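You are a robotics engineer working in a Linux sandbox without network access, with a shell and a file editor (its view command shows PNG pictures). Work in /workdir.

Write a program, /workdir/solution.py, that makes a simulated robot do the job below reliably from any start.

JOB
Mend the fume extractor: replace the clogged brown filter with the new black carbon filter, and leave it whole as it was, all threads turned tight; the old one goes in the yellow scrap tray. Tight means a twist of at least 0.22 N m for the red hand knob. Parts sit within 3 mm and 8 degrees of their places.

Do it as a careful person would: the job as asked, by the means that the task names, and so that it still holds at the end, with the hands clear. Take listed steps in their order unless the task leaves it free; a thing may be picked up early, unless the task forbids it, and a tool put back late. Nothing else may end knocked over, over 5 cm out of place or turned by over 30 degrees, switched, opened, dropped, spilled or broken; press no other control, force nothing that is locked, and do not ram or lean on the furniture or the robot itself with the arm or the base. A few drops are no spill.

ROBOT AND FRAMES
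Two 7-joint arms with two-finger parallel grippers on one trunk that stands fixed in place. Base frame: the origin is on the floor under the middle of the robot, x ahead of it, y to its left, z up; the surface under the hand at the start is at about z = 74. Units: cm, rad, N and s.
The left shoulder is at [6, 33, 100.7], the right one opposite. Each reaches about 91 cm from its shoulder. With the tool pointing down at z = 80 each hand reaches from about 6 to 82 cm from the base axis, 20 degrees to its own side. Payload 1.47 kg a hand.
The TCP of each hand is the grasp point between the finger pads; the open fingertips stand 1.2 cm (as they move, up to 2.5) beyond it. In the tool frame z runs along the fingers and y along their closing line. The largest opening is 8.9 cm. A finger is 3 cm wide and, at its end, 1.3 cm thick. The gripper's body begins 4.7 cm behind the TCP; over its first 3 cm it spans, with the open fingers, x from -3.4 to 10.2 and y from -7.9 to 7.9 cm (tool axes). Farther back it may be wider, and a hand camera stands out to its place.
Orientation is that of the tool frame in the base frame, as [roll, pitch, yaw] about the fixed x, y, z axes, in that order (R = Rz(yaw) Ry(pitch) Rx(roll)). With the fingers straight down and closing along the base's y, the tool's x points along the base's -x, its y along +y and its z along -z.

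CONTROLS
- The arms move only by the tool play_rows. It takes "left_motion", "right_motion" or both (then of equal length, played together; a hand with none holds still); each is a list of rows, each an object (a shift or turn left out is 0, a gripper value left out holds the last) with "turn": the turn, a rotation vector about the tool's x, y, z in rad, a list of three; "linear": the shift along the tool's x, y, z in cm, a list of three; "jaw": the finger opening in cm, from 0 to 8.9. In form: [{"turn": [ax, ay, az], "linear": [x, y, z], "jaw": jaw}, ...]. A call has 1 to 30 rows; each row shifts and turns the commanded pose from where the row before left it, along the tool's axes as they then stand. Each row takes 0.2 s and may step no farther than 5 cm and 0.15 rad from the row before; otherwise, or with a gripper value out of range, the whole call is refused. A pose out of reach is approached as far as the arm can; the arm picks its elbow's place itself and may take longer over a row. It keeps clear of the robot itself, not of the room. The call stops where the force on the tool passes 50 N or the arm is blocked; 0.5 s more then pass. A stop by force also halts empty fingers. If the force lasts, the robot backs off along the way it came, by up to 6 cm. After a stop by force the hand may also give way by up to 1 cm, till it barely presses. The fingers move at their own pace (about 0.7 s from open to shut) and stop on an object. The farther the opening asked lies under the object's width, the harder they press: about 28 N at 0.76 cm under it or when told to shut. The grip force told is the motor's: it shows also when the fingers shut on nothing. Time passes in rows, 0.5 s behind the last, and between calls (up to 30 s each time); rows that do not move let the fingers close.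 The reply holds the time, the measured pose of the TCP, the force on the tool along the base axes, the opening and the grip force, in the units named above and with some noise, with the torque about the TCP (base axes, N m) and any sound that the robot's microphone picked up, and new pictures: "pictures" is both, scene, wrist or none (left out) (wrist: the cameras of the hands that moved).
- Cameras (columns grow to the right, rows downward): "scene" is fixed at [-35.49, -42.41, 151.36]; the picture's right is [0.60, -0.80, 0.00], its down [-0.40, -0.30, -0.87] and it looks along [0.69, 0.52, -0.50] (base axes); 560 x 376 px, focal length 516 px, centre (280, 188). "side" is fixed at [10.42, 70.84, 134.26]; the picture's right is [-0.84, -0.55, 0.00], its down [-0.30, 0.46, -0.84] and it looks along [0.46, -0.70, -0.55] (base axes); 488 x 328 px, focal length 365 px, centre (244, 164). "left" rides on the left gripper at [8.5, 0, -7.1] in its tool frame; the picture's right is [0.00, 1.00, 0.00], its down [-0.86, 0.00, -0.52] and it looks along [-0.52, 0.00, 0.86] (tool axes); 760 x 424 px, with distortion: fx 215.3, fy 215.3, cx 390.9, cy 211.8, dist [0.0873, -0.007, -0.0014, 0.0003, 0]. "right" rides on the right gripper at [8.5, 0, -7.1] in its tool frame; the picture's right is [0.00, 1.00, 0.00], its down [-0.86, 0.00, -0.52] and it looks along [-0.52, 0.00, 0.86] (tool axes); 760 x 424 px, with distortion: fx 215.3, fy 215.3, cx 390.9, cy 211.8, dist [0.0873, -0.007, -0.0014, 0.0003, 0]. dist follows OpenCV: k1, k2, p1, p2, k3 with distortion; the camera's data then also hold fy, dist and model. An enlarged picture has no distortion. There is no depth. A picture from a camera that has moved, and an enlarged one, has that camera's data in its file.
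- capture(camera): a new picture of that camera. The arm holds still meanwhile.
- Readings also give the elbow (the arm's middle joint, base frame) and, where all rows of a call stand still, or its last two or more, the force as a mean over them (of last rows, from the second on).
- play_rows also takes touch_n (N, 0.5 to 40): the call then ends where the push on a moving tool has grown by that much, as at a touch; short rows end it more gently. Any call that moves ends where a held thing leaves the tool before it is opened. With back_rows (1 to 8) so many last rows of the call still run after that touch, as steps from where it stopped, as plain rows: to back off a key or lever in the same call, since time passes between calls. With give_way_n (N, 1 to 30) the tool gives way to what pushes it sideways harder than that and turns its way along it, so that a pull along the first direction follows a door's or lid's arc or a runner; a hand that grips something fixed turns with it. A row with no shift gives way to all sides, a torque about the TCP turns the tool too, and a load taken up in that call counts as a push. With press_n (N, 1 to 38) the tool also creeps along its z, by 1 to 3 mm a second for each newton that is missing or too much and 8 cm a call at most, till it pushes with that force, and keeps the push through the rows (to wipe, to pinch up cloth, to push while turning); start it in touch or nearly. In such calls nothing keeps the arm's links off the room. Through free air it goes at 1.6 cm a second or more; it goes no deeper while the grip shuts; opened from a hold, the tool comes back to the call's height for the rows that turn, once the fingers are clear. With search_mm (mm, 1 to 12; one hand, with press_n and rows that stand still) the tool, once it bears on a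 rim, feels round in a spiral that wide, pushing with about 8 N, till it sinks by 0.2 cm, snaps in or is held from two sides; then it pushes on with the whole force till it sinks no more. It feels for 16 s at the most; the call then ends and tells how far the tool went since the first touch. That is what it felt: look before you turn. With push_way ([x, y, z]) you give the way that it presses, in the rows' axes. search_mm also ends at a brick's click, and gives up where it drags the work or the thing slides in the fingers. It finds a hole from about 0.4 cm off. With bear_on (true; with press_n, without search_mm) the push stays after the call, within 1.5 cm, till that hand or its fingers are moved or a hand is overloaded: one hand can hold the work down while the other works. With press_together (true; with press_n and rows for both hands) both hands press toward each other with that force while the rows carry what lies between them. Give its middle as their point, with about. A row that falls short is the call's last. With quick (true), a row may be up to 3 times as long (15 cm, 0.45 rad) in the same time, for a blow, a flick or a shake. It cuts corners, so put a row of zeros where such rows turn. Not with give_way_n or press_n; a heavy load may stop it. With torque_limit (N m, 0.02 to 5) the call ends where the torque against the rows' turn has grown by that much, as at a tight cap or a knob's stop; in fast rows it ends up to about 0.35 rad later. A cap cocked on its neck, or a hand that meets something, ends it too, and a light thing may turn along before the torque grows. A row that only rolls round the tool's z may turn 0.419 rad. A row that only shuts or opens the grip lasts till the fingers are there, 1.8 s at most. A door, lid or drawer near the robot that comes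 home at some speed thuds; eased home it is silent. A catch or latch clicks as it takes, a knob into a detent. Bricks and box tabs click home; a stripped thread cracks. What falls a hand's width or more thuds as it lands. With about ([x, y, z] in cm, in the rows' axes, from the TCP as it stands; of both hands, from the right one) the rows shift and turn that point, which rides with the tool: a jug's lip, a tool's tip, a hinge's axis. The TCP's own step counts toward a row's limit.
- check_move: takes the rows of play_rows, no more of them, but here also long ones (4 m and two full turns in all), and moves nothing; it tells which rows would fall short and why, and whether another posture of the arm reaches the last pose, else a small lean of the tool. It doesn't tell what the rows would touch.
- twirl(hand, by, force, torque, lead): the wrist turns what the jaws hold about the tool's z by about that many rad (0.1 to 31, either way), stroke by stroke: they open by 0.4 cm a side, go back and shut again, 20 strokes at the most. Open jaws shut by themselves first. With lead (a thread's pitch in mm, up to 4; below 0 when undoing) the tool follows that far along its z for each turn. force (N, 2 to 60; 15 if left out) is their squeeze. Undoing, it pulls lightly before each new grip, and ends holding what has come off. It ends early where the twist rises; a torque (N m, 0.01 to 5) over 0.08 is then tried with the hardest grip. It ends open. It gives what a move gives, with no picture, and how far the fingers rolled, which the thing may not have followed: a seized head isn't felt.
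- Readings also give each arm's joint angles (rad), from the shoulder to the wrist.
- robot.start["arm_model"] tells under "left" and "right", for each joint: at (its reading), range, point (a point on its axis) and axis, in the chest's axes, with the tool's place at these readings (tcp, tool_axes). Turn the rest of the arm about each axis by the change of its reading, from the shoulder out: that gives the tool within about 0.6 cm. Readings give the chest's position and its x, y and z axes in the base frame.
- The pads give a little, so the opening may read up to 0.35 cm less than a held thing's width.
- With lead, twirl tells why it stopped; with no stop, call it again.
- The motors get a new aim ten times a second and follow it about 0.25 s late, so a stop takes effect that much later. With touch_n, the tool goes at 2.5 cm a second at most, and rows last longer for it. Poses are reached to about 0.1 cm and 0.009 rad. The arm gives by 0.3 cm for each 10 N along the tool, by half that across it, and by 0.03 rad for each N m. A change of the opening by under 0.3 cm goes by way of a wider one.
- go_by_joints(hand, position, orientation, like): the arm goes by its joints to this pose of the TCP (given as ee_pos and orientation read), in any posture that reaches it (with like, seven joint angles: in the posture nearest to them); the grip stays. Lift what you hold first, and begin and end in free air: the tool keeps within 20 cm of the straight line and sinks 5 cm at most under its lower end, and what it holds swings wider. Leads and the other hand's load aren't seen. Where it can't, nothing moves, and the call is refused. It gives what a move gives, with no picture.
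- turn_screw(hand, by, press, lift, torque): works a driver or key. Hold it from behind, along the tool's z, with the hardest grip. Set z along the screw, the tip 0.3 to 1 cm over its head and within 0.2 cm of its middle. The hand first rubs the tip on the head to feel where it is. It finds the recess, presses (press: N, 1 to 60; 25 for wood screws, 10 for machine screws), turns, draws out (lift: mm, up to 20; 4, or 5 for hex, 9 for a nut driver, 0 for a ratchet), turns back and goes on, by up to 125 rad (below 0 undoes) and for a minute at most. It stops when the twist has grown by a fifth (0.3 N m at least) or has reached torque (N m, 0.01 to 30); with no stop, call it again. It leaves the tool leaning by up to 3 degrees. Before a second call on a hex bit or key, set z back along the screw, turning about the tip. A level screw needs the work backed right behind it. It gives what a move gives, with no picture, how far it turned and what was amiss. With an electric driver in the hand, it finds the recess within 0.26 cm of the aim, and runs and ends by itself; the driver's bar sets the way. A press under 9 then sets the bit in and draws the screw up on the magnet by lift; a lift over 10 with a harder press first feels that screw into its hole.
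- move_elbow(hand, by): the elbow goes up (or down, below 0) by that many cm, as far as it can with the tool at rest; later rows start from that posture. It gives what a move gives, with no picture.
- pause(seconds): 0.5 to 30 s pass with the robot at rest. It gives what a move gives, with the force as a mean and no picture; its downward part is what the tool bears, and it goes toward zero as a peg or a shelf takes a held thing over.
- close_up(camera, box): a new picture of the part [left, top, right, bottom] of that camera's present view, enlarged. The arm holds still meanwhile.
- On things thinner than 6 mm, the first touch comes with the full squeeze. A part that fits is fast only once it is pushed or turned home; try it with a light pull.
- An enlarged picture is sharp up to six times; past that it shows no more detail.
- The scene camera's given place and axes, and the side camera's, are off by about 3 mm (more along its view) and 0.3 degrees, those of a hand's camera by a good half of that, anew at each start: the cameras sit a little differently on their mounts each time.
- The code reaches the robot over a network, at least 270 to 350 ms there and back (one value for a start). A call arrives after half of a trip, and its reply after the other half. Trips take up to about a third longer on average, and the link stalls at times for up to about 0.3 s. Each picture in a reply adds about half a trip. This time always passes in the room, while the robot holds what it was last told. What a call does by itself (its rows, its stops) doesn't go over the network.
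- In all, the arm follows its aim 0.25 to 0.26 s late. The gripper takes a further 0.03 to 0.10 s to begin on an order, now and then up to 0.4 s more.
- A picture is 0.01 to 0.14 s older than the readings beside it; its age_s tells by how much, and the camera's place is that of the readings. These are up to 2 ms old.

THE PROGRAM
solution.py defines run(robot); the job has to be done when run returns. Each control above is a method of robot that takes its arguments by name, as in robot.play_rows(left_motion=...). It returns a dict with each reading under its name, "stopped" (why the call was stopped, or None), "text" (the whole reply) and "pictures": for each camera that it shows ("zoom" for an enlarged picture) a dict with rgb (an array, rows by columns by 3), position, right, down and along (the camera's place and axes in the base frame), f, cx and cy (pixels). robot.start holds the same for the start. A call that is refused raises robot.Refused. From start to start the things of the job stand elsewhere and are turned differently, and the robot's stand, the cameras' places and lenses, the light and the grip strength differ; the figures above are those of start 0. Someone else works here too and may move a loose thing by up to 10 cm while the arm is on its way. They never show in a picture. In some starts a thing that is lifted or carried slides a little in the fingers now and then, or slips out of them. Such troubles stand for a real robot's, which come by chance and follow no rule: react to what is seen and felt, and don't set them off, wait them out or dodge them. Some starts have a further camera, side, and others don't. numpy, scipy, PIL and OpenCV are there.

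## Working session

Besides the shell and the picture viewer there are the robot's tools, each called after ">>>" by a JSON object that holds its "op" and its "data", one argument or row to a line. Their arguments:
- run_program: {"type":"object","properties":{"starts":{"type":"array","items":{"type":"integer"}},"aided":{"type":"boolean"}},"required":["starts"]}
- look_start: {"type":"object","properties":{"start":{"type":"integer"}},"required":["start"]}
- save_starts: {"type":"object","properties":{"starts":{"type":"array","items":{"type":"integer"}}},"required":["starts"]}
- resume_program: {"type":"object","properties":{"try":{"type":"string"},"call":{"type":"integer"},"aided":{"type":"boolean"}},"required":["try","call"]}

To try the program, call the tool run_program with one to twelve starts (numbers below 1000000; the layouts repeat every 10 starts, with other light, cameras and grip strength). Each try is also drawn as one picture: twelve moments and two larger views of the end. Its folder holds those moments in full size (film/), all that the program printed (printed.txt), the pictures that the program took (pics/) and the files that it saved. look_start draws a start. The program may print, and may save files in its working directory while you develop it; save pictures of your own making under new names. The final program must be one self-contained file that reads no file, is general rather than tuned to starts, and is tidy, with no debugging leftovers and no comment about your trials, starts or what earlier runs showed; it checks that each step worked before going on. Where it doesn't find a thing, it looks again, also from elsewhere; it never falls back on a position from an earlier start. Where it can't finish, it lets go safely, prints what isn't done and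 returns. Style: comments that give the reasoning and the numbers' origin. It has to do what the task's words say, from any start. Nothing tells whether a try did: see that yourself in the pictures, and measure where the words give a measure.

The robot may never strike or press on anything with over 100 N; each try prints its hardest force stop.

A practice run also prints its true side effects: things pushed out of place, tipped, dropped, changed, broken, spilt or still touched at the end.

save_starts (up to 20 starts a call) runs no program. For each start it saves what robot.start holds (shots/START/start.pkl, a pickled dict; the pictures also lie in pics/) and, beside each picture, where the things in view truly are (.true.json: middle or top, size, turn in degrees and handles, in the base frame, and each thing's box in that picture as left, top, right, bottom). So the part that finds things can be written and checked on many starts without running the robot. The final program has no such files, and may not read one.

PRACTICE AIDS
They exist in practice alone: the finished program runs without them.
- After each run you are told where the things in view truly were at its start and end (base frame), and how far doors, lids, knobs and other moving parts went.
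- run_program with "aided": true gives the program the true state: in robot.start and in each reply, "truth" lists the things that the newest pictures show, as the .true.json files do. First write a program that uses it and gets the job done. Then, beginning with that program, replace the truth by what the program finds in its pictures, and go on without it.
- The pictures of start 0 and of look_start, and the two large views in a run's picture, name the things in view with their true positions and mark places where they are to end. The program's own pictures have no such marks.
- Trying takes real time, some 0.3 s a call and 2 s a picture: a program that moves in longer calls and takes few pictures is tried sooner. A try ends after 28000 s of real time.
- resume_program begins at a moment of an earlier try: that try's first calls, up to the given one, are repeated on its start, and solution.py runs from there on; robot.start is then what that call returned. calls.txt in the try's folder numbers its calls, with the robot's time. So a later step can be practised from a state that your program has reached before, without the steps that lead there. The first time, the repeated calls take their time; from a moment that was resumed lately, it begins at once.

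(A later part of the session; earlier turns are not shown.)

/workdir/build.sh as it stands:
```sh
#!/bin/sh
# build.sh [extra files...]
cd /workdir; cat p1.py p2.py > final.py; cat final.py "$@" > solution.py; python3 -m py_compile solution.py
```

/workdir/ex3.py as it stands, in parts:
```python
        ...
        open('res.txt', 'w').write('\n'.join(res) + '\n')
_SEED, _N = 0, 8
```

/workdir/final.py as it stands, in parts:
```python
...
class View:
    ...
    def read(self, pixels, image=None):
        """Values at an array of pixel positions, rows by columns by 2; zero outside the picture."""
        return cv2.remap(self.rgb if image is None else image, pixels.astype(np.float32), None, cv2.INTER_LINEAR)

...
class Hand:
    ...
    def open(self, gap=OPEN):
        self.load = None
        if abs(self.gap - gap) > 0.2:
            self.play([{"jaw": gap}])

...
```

View /workdir/runs/022_start65/film.png

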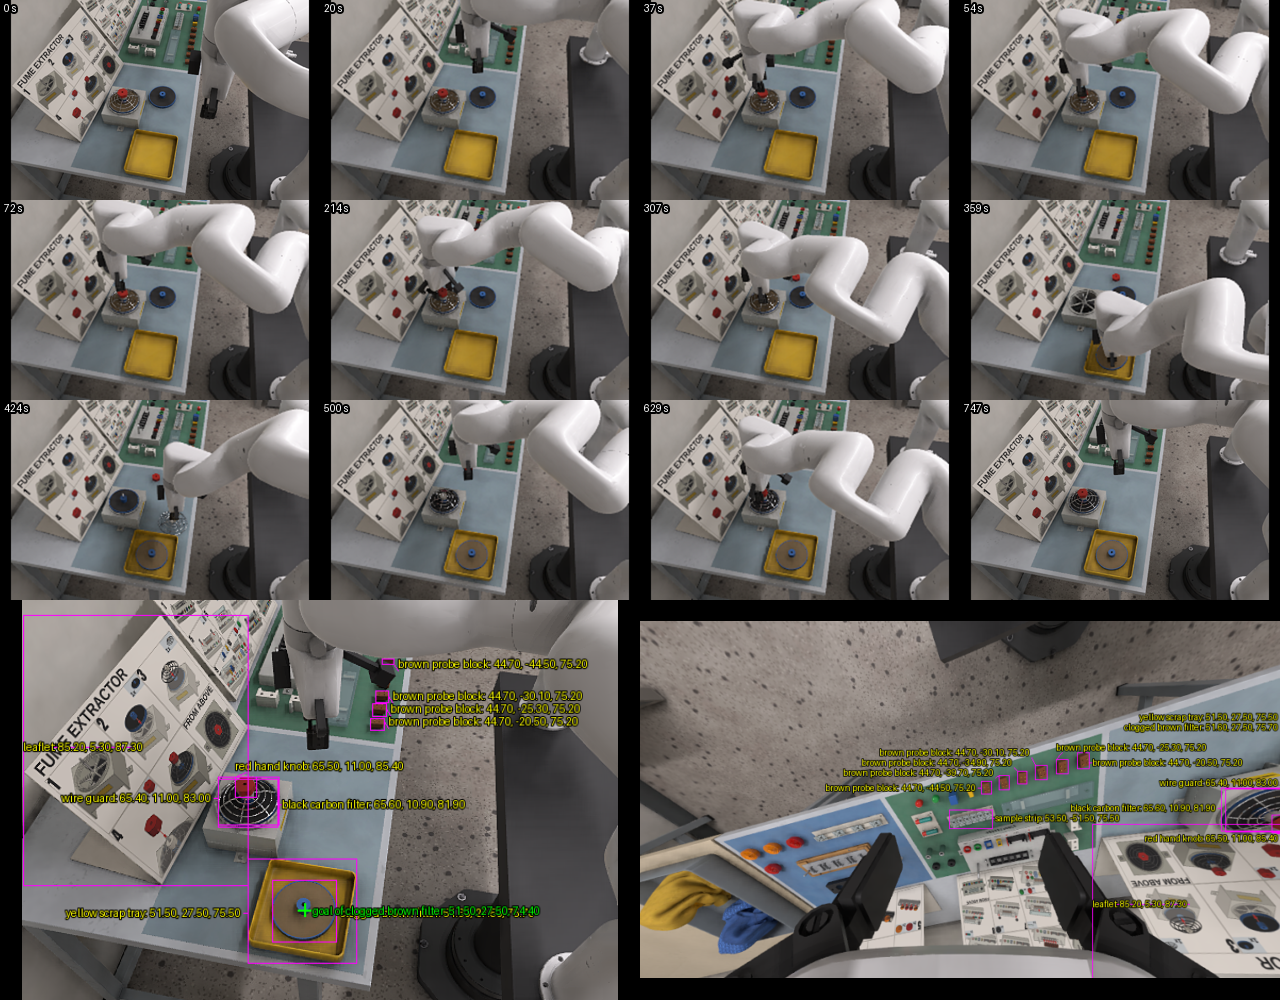

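```bash
cd /workdir && cut -c1-200 runs/022_start65/trace.txt | grep -v "survey\|scan black" | uniq -w 30 -c | sed -n '1,12p;60,200p' | cut -c5-
```

```text
  1    10   16.0 go_by [52.84, 10.85, 103.95] F [0.4, 0.5, -0.1] gap 8.89 j [0.4, 0.1, 0.1, 1.7, -0.0, 1.3, -2.4] 
  1    13   19.5 play_ [52.83, 10.85, 103.97] F [-1.1, 0.4, 0.5] gap 4.79 j [0.4, 0.1, 0.1, 1.7, -0.0, 1.3, -2.4] 
  1 34   53.3 calibrate stud [65.504 10.969 73.927] 1 guard -30.0 mount [-0.04 -0.04  0.02] left
  1 41   64.5 see black filter [52.64  1.22 75.35] tilt 0.2 spin -1  TRUE [52.7, 1.2, 75.3] 0 111.0
  1 41   64.5 bring red hand knob
  1 41   64.5 let_go
  1 45   71.6 see red hand knob [65.56 10.97 85.29] tilt 0.7 spin -25  TRUE [65.5, 11.0, 85.5] 0 -90.0
  1 45   71.6 grasp [65.5 11.  87.1] tool tilt 0 toward -180 cam -163 clear 1.1
  1 47   74.4 see red hand knob [65.55 10.98 85.28] tilt 0.4 spin -25  TRUE [65.5, 11.0, 85.5] 0 -90.0
  1 47   74.4 pick red hand knob
  1 47   74.4 grasp [65.5 11.  87.1] tool tilt 0 toward -180 cam -163 clear 1.1
  1    51   82.0 play_ [65.49, 10.99, 87.13] F [-1.1, 0.1, 0.7] gap 3.48 j [0.3, 0.6, 0.1, 1.4, -0.0, 1.1, -2.5] 
  1 125  389.1 check_grip held [-0.01 -0.    3.9 ] [52.63  1.08 77.17] tilt 0.0 spin -1  TRUE [52.6, 1.1, 77.2] 0 111.0
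  1 125  389.1 fit
  1 129  395.6 check_grip held [-0.01 -0.01  3.9 ] [65.53 10.94 87.82] tilt 0.0 spin 1  TRUE [65.5, 11.0, 87.8] 0 113.0
  1 133  401.8 check_grip held [-0.01 -0.01  3.9 ] [65.52 10.91 85.65] tilt 0.0 spin 1  TRUE [65.5, 10.9, 85.7] 0 113.0
  1    135  407.8 play_ [65.52, 10.93, 84.32] F [-0.3, -0.4, -0.5] gap 4.83 j [0.3, 0.7, 0.1, 1.4, -0.1, 1.0, -2.4] 
  1 137  409.7 see black filter [65.52 10.9  81.88] tilt 0.0 spin 1  TRUE [65.6, 10.9, 81.9] 0 113.0
  1 137  409.7 bring wire guard
  1 137  409.7 let_go
  1 142  416.9 see wire guard [46.68 12.55 75.22] tilt 0.0 spin -33  TRUE [46.6, 12.6, 75.4] 0 -93.0
  1 143  416.9 grasp [46.7 12.6 78.4] tool tilt 0 toward -180 cam -165 clear 1.9
  1 145  423.4 see wire guard [46.74 12.56 75.22] tilt 0.0 spin -34  TRUE [46.6, 12.6, 75.4] 0 -93.0
  1 145  423.4 pick wire guard
  1 146  423.4 grasp [46.7 12.6 78.4] tool tilt 0 toward -180 cam -165 clear 1.9
  1    151  432.4 play_ [46.76, 12.57, 78.56] F [1.2, 0.0, 2.6] gap 2.29 j [0.4, 0.3, 0.1, 2.3, -0.0, 0.6, -2.4] 
  1 153  433.8 check_grip held [0.16 0.01 4.7 ] [46.58 12.67 77.19] tilt 0.0 spin -34  TRUE [46.6, 12.7, 77.3] 0 -94.0
  1 153  433.8 fit
  1 157  440.9 check_grip held [0.01 0.02 4.77] [65.63 10.83 87.78] tilt 0.0 spin -31  TRUE [65.6, 10.8, 87.9] 1 -90.0
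  1 165  452.0 check_grip held [0.02 0.02 4.74] [65.56 10.91 85.94] tilt 0.0 spin -29  TRUE [65.5, 10.9, 86.0] 0 -90.0
  1    167  457.5 play_ [65.52, 11.04, 86.24] F [0.4, 0.2, 0.3] gap 4.8 j [0.1, 0.7, 0.3, 1.4, -0.2, 1.1, -2.3] 
  1 169  459.3 see wire guard [65.47 10.96 82.84] tilt 0.0 spin -30  TRUE [65.4, 11.0, 83.0] 0 -90.0
  1 169  459.3 bring red hand knob
  1 169  459.3 let_go
  1 174  466.8 see red hand knob [57.3  -8.2  74.87] tilt 0.0 spin 46  TRUE [57.3, -8.2, 75.0] 0 105.0
  1 175  466.8 grasp [57.3 -8.2 76.8] tool tilt 0 toward -180 cam -165 clear 1.3
  1 177  474.4 scan red hand knob 
  1 177  474.4 see red hand knob None
  1 180  480.8 scan red hand knob 0.92 [ 61.94 -13.59  73.95] tilt 4.4 spin -67  TRUE [61.5, -12.9, 75.0] 0 107.0 | 0.65 [82.76 19.77 79.49] tilt 58.8 spin 10  TRUE [61.5, -12.9, 75.0] 0 107.0
  1 182  487.4 see red hand knob [ 61.51 -12.97  74.83] tilt 0.3 spin 47  TRUE [61.5, -12.9, 75.0] 0 107.0
 29       check left hand would fall short: row 1, 2 (row 1: the arm is stretched; short by 2.5 cm and 0.0 rad; another postur
  1 212  487.4 grasp [ 61.6 -12.5  77. ] tool tilt 17 toward 75 cam -105 clear 1.2
  1 215  508.3 see red hand knob [ 61.52 -12.97  74.87] tilt 0.7 spin 44  TRUE [61.5, -12.9, 75.0] 0 107.0
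  1 215  508.3 pick red hand knob
 29       check left hand would fall short: row 2, 3 (row 2: the arm is stretched; short by 3.3 cm and 0.297 rad; another post
  1 245  508.3 grasp [ 61.6 -12.5  77. ] tool tilt 17 toward 75 cam -105 clear 1.2
  1    252  531.5 play_ [61.62, -12.47, 76.95] F [1.2, 0.0, 0.0] gap 3.6 j [0.4, 1.1, 0.3, 1.0, 0.0, 1.0, -1.3] 
  1 254  533.0 check_grip held [-0.48 -0.01  3.11] [ 61.48 -12.84  76.79] tilt 0.0 spin 46  TRUE [61.5, -12.9, 77.0] 1 107.0
  1 254  533.0 fit
  1 258  540.2 check_grip held [-0.46  0.    3.1 ] [65.55 10.97 87.41] tilt 0.0 spin -11  TRUE [65.5, 11.0, 87.6] 0 50.0
  1    262  547.2 play_ [65.92, 11.15, 88.12] F [0.7, -0.3, -0.5] gap 3.6 j [0.1, 1.0, 0.4, 0.8, -0.1, 1.6, -2.5] stopped in row 7 (left hand): the force on the tool changed by as much as was asked; the c
  1 263  547.2 check_grip held [-0.47 -0.    3.1 ] [65.5  10.98 86.02] tilt 0.0 spin -11  TRUE [65.5, 11.0, 86.2] 0 50.0
  1    264  549.2 play_ [65.83, 11.05, 88.12] F [0.2, -0.6, 0.3] gap 4.79 j [0.1, 1.0, 0.4, 0.8, -0.1, 1.6, -2.5] 
  1 265  550.7 tighten
  1 266  550.7 see red hand knob [65.48 10.95 85.97] tilt 0.0 spin -15  TRUE [65.5, 11.0, 86.1] 0 49.0
  1 266  550.7 grasp [65.5 11.  87.8] tool tilt 0 toward -180 cam -163 clear 1.2
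  1    276  628.7 twirl [65.49, 10.95, 87.61] F [0.0, -0.7, 0.0] gap 5.37 j [-0.0, 0.7, 0.5, 1.4, -0.4, 1.1, -2.6] 
  1 277  628.7 see red hand knob [65.56 10.97 85.64] tilt 0.2 spin 28  TRUE [65.5, 11.0, 85.8] 0 -151.0
  1 277  628.7 grasp [65.5 11.  87.4] tool tilt 0 toward -180 cam -163 clear 1.2
  1    279  694.5 twirl [65.46, 11.01, 87.21] F [-0.3, 0.3, -0.1] gap 5.37 j [-0.1, 0.7, 0.6, 1.4, -0.4, 1.1, -2.8] 
  1 280  694.5 see red hand knob [65.57 10.95 85.37] tilt 0.2 spin 17  TRUE [65.5, 11.0, 85.5] 0 19.0
  1 280  694.5 grasp [65.5 11.  87.2] tool tilt 0 toward -180 cam -163 clear 1.2
  1    287  740.5 twirl [65.45, 10.96, 87.17] F [0.8, 0.2, 0.0] gap 5.37 j [0.0, 0.7, 0.4, 1.4, -0.3, 1.1, -1.8] the twist at the wrist rose to the torque asked for
  1 289  742.3 see red hand knob [65.54 11.   85.32] tilt 0.3 spin 16  TRUE [65.5, 11.0, 85.4] 0 17.0
  1 Done: the black filter is in, the knob is tight and the brown filter lies in the tray.
```

```bash
cd /workdir && cp p1.py p1_v5.py && cp p2.py p2_v5.py && sed -i 's/_SEED, _N = 0, 8/_SEED, _N = 3, 6/' ex3.py && ./build.sh dev.py ex3.py
```

```text
(no output)
```

>>> {"op": "run_program", "data": {
  "starts": [30,34,36,38],
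  "aided": true
}}

```text
start 30: the program ran to its end; ended at 565 s after 186 calls; force stops 0; side effects: none; picture: runs/023_start30/film.png
truly, at the start (base frame, cm): black carbon filter middle [47.7, -1.9, 75.3], turned 130.0 degrees; wire guard middle [60.5, 11.0, 83.0], turned -90.0 degrees; red hand knob middle [60.5, 11.0, 85.5], turned -90.0 degrees; clogged brown filter middle [60.5, 11.0, 81.9], turned -90.0 degrees; fume scrap top [46.5, 27.5, 74.4], turned -90.0 degrees; yellow scrap tray middle [46.5, 27.5, 75.5], turned -90.0 degrees; brown probe block middle [39.7, -20.5, 75.2], turned -84.0 degrees; brown probe block middle [39.7, -25.3, 75.2], turned -90.0 degrees; brown probe block middle [39.7, -30.1, 75.2], turned -83.0 degrees; clear press plate middle [48.5, -30.0, 75.6], turned -90.0 degrees; white end stop middle [58.0, -23.0, 75.6], turned -90.0 degrees; brown probe block middle [39.7, -34.9, 75.2], turned -96.0 degrees
truly, at the end (base frame, cm): black carbon filter middle [47.7, -1.9, 75.3], turned 130.0 degrees; wire guard middle [60.5, 11.0, 83.0], turned -90.0 degrees; red hand knob middle [67.8, 2.1, 75.0], turned -159.0 degrees; clogged brown filter middle [60.5, 11.0, 81.9], turned -90.0 degrees; fume scrap top [46.5, 27.5, 74.4], turned -90.0 degrees; yellow scrap tray middle [46.5, 27.5, 75.5], turned -90.0 degrees; leaflet middle [82.0, 10.9, 87.3], turned -102.0 degrees; brown probe block middle [39.7, -20.5, 75.2], turned -84.0 degrees; white end stop middle [58.0, -23.0, 75.6], turned -90.0 degrees
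EXC Unfinished('the red hand knob is not to be found within reach of either hand')

start 34: the program ran to its end; ended at 849 s after 373 calls; force stops 0; side effects: none; picture: runs/023_start34/film.png
truly, at the start (base frame, cm): black carbon filter middle [55.6, -19.8, 75.3], turned 151.0 degrees; wire guard middle [65.5, -4.0, 83.0], turned -90.0 degrees; red hand knob middle [65.5, -4.0, 85.5], turned -90.0 degrees; clogged brown filter middle [65.5, -4.0, 81.9], turned -90.0 degrees; fume scrap top [51.5, 12.5, 74.4], turned -90.0 degrees; brown probe block middle [44.7, -35.5, 75.2], turned -84.0 degrees; yellow scrap tray middle [51.5, 12.5, 75.5], turned -90.0 degrees; brown probe block middle [44.7, -40.3, 75.2], turned -90.0 degrees
truly, at the end (base frame, cm): black carbon filter middle [51.1, -24.0, 75.3], turned 147.0 degrees; wire guard middle [65.5, -4.0, 83.0], turned -90.0 degrees; red hand knob middle [47.0, -4.2, 75.0], turned 76.0 degrees; clogged brown filter middle [65.5, -4.0, 81.9], turned -90.0 degrees; fume scrap top [51.5, 12.5, 74.4], turned -90.0 degrees; yellow scrap tray middle [51.5, 12.5, 75.5], turned -90.0 degrees; brown probe block middle [44.7, -35.5, 75.2], turned -84.0 degrees; brown probe block middle [44.7, -40.3, 75.2], turned -90.0 degrees; white end stop middle [63.0, -38.0, 75.6], turned -90.0 degrees; leaflet middle [86.6, -7.8, 87.3], turned -101.0 degrees; brown probe block middle [44.7, -45.1, 75.2], turned -83.0 degrees; clear press plate middle [53.5, -45.0, 75.6], turned -90.0 degrees; white end stop middle [71.2, -39.0, 75.6], turned 90.0 degrees

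start 36: the program ran to its end; ended at 1061 s after 453 calls; force stops 0; side effects: none; picture: runs/023_start36/film.png
truly, at the start (base frame, cm): black carbon filter middle [42.8, -2.3, 75.3], turned 72.0 degrees; wire guard middle [55.5, 6.0, 83.0], turned -90.0 degrees; red hand knob middle [55.5, 6.0, 85.5], turned -90.0 degrees; clogged brown filter middle [55.5, 6.0, 81.9], turned -90.0 degrees; fume scrap top [41.5, 22.5, 74.4], turned -90.0 degrees; yellow scrap tray middle [41.5, 22.5, 75.5], turned -90.0 degrees; brown probe block middle [34.7, -25.5, 75.2], turned -84.0 degrees; brown probe block middle [34.7, -30.3, 75.2], turned -90.0 degrees; white end stop middle [53.0, -28.0, 75.6], turned -90.0 degrees; clear press plate middle [43.5, -35.0, 75.6], turned -90.0 degrees; brown probe block middle [34.7, -35.1, 75.2], turned -83.0 degrees
truly, at the end (base frame, cm): black carbon filter middle [42.4, -1.6, 75.3], turned 72.0 degrees; wire guard middle [55.5, 6.0, 83.0], turned -90.0 degrees; red hand knob middle [48.1, 24.8, 76.2], turned 27.0 degrees; clogged brown filter middle [55.5, 6.0, 81.9], turned -90.0 degrees; fume scrap top [43.4, 23.0, 74.4], turned -96.0 degrees; yellow scrap tray middle [43.4, 23.0, 75.5], turned -96.0 degrees; leaflet middle [78.2, 5.1, 87.3], turned -89.0 degrees
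EXC Unfinished('the red hand knob is not to be found within reach of either hand')

start 38: the program ran to its end; ended at 922 s after 397 calls; force stops 0; side effects: none; picture: runs/023_start38/film.png
truly, at the start (base frame, cm): black carbon filter middle [43.0, -20.6, 75.3], turned 82.0 degrees; wire guard middle [60.5, -9.0, 83.0], turned -90.0 degrees; red hand knob middle [60.5, -9.0, 85.5], turned -90.0 degrees; clogged brown filter middle [60.5, -9.0, 81.9], turned -90.0 degrees; fume scrap top [46.5, 7.5, 74.4], turned -90.0 degrees; brown probe block middle [39.7, -40.5, 75.2], turned -84.0 degrees; brown probe block middle [39.7, -45.3, 75.2], turned -90.0 degrees; brown probe block middle [39.7, -50.1, 75.2], turned -83.0 degrees; white end stop middle [58.0, -43.0, 75.6], turned -90.0 degrees; yellow scrap tray middle [46.5, 7.5, 75.5], turned -90.0 degrees; clear press plate middle [48.5, -50.0, 75.6], turned -90.0 degrees; brown probe block middle [39.7, -54.9, 75.2], turned -96.0 degrees
truly, at the end (base frame, cm): black carbon filter middle [43.0, -20.7, 75.3], turned 82.0 degrees; wire guard middle [60.5, -9.0, 83.0], turned -90.0 degrees; red hand knob middle [13.7, -8.6, 6.3], turned 27.0 degrees; clogged brown filter middle [60.5, -9.0, 81.9], turned -90.0 degrees; fume scrap top [46.5, 7.5, 74.4], turned -90.0 degrees; yellow scrap tray middle [46.5, 7.5, 75.5], turned -90.0 degrees; leaflet middle [80.6, -17.9, 87.3], turned -90.0 degrees; brown probe block middle [39.7, -45.3, 75.2], turned -90.0 degrees; brown probe block middle [39.7, -40.5, 75.2], turned -84.0 degrees; brown probe block middle [39.7, -50.1, 75.2], turned -83.0 degrees; brown probe block middle [39.7, -54.9, 75.2], turned -96.0 degrees; brown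 probe block middle [39.7, -59.7, 75.2], turned -89.0 degrees; clear press plate middle [48.5, -50.0, 75.6], turned -90.0 degrees; brown probe block middle [39.7, -64.5, 75.2], turned -92.0 degrees
EXC Unfinished('the red hand knob is not to be found within reach of either hand')
```

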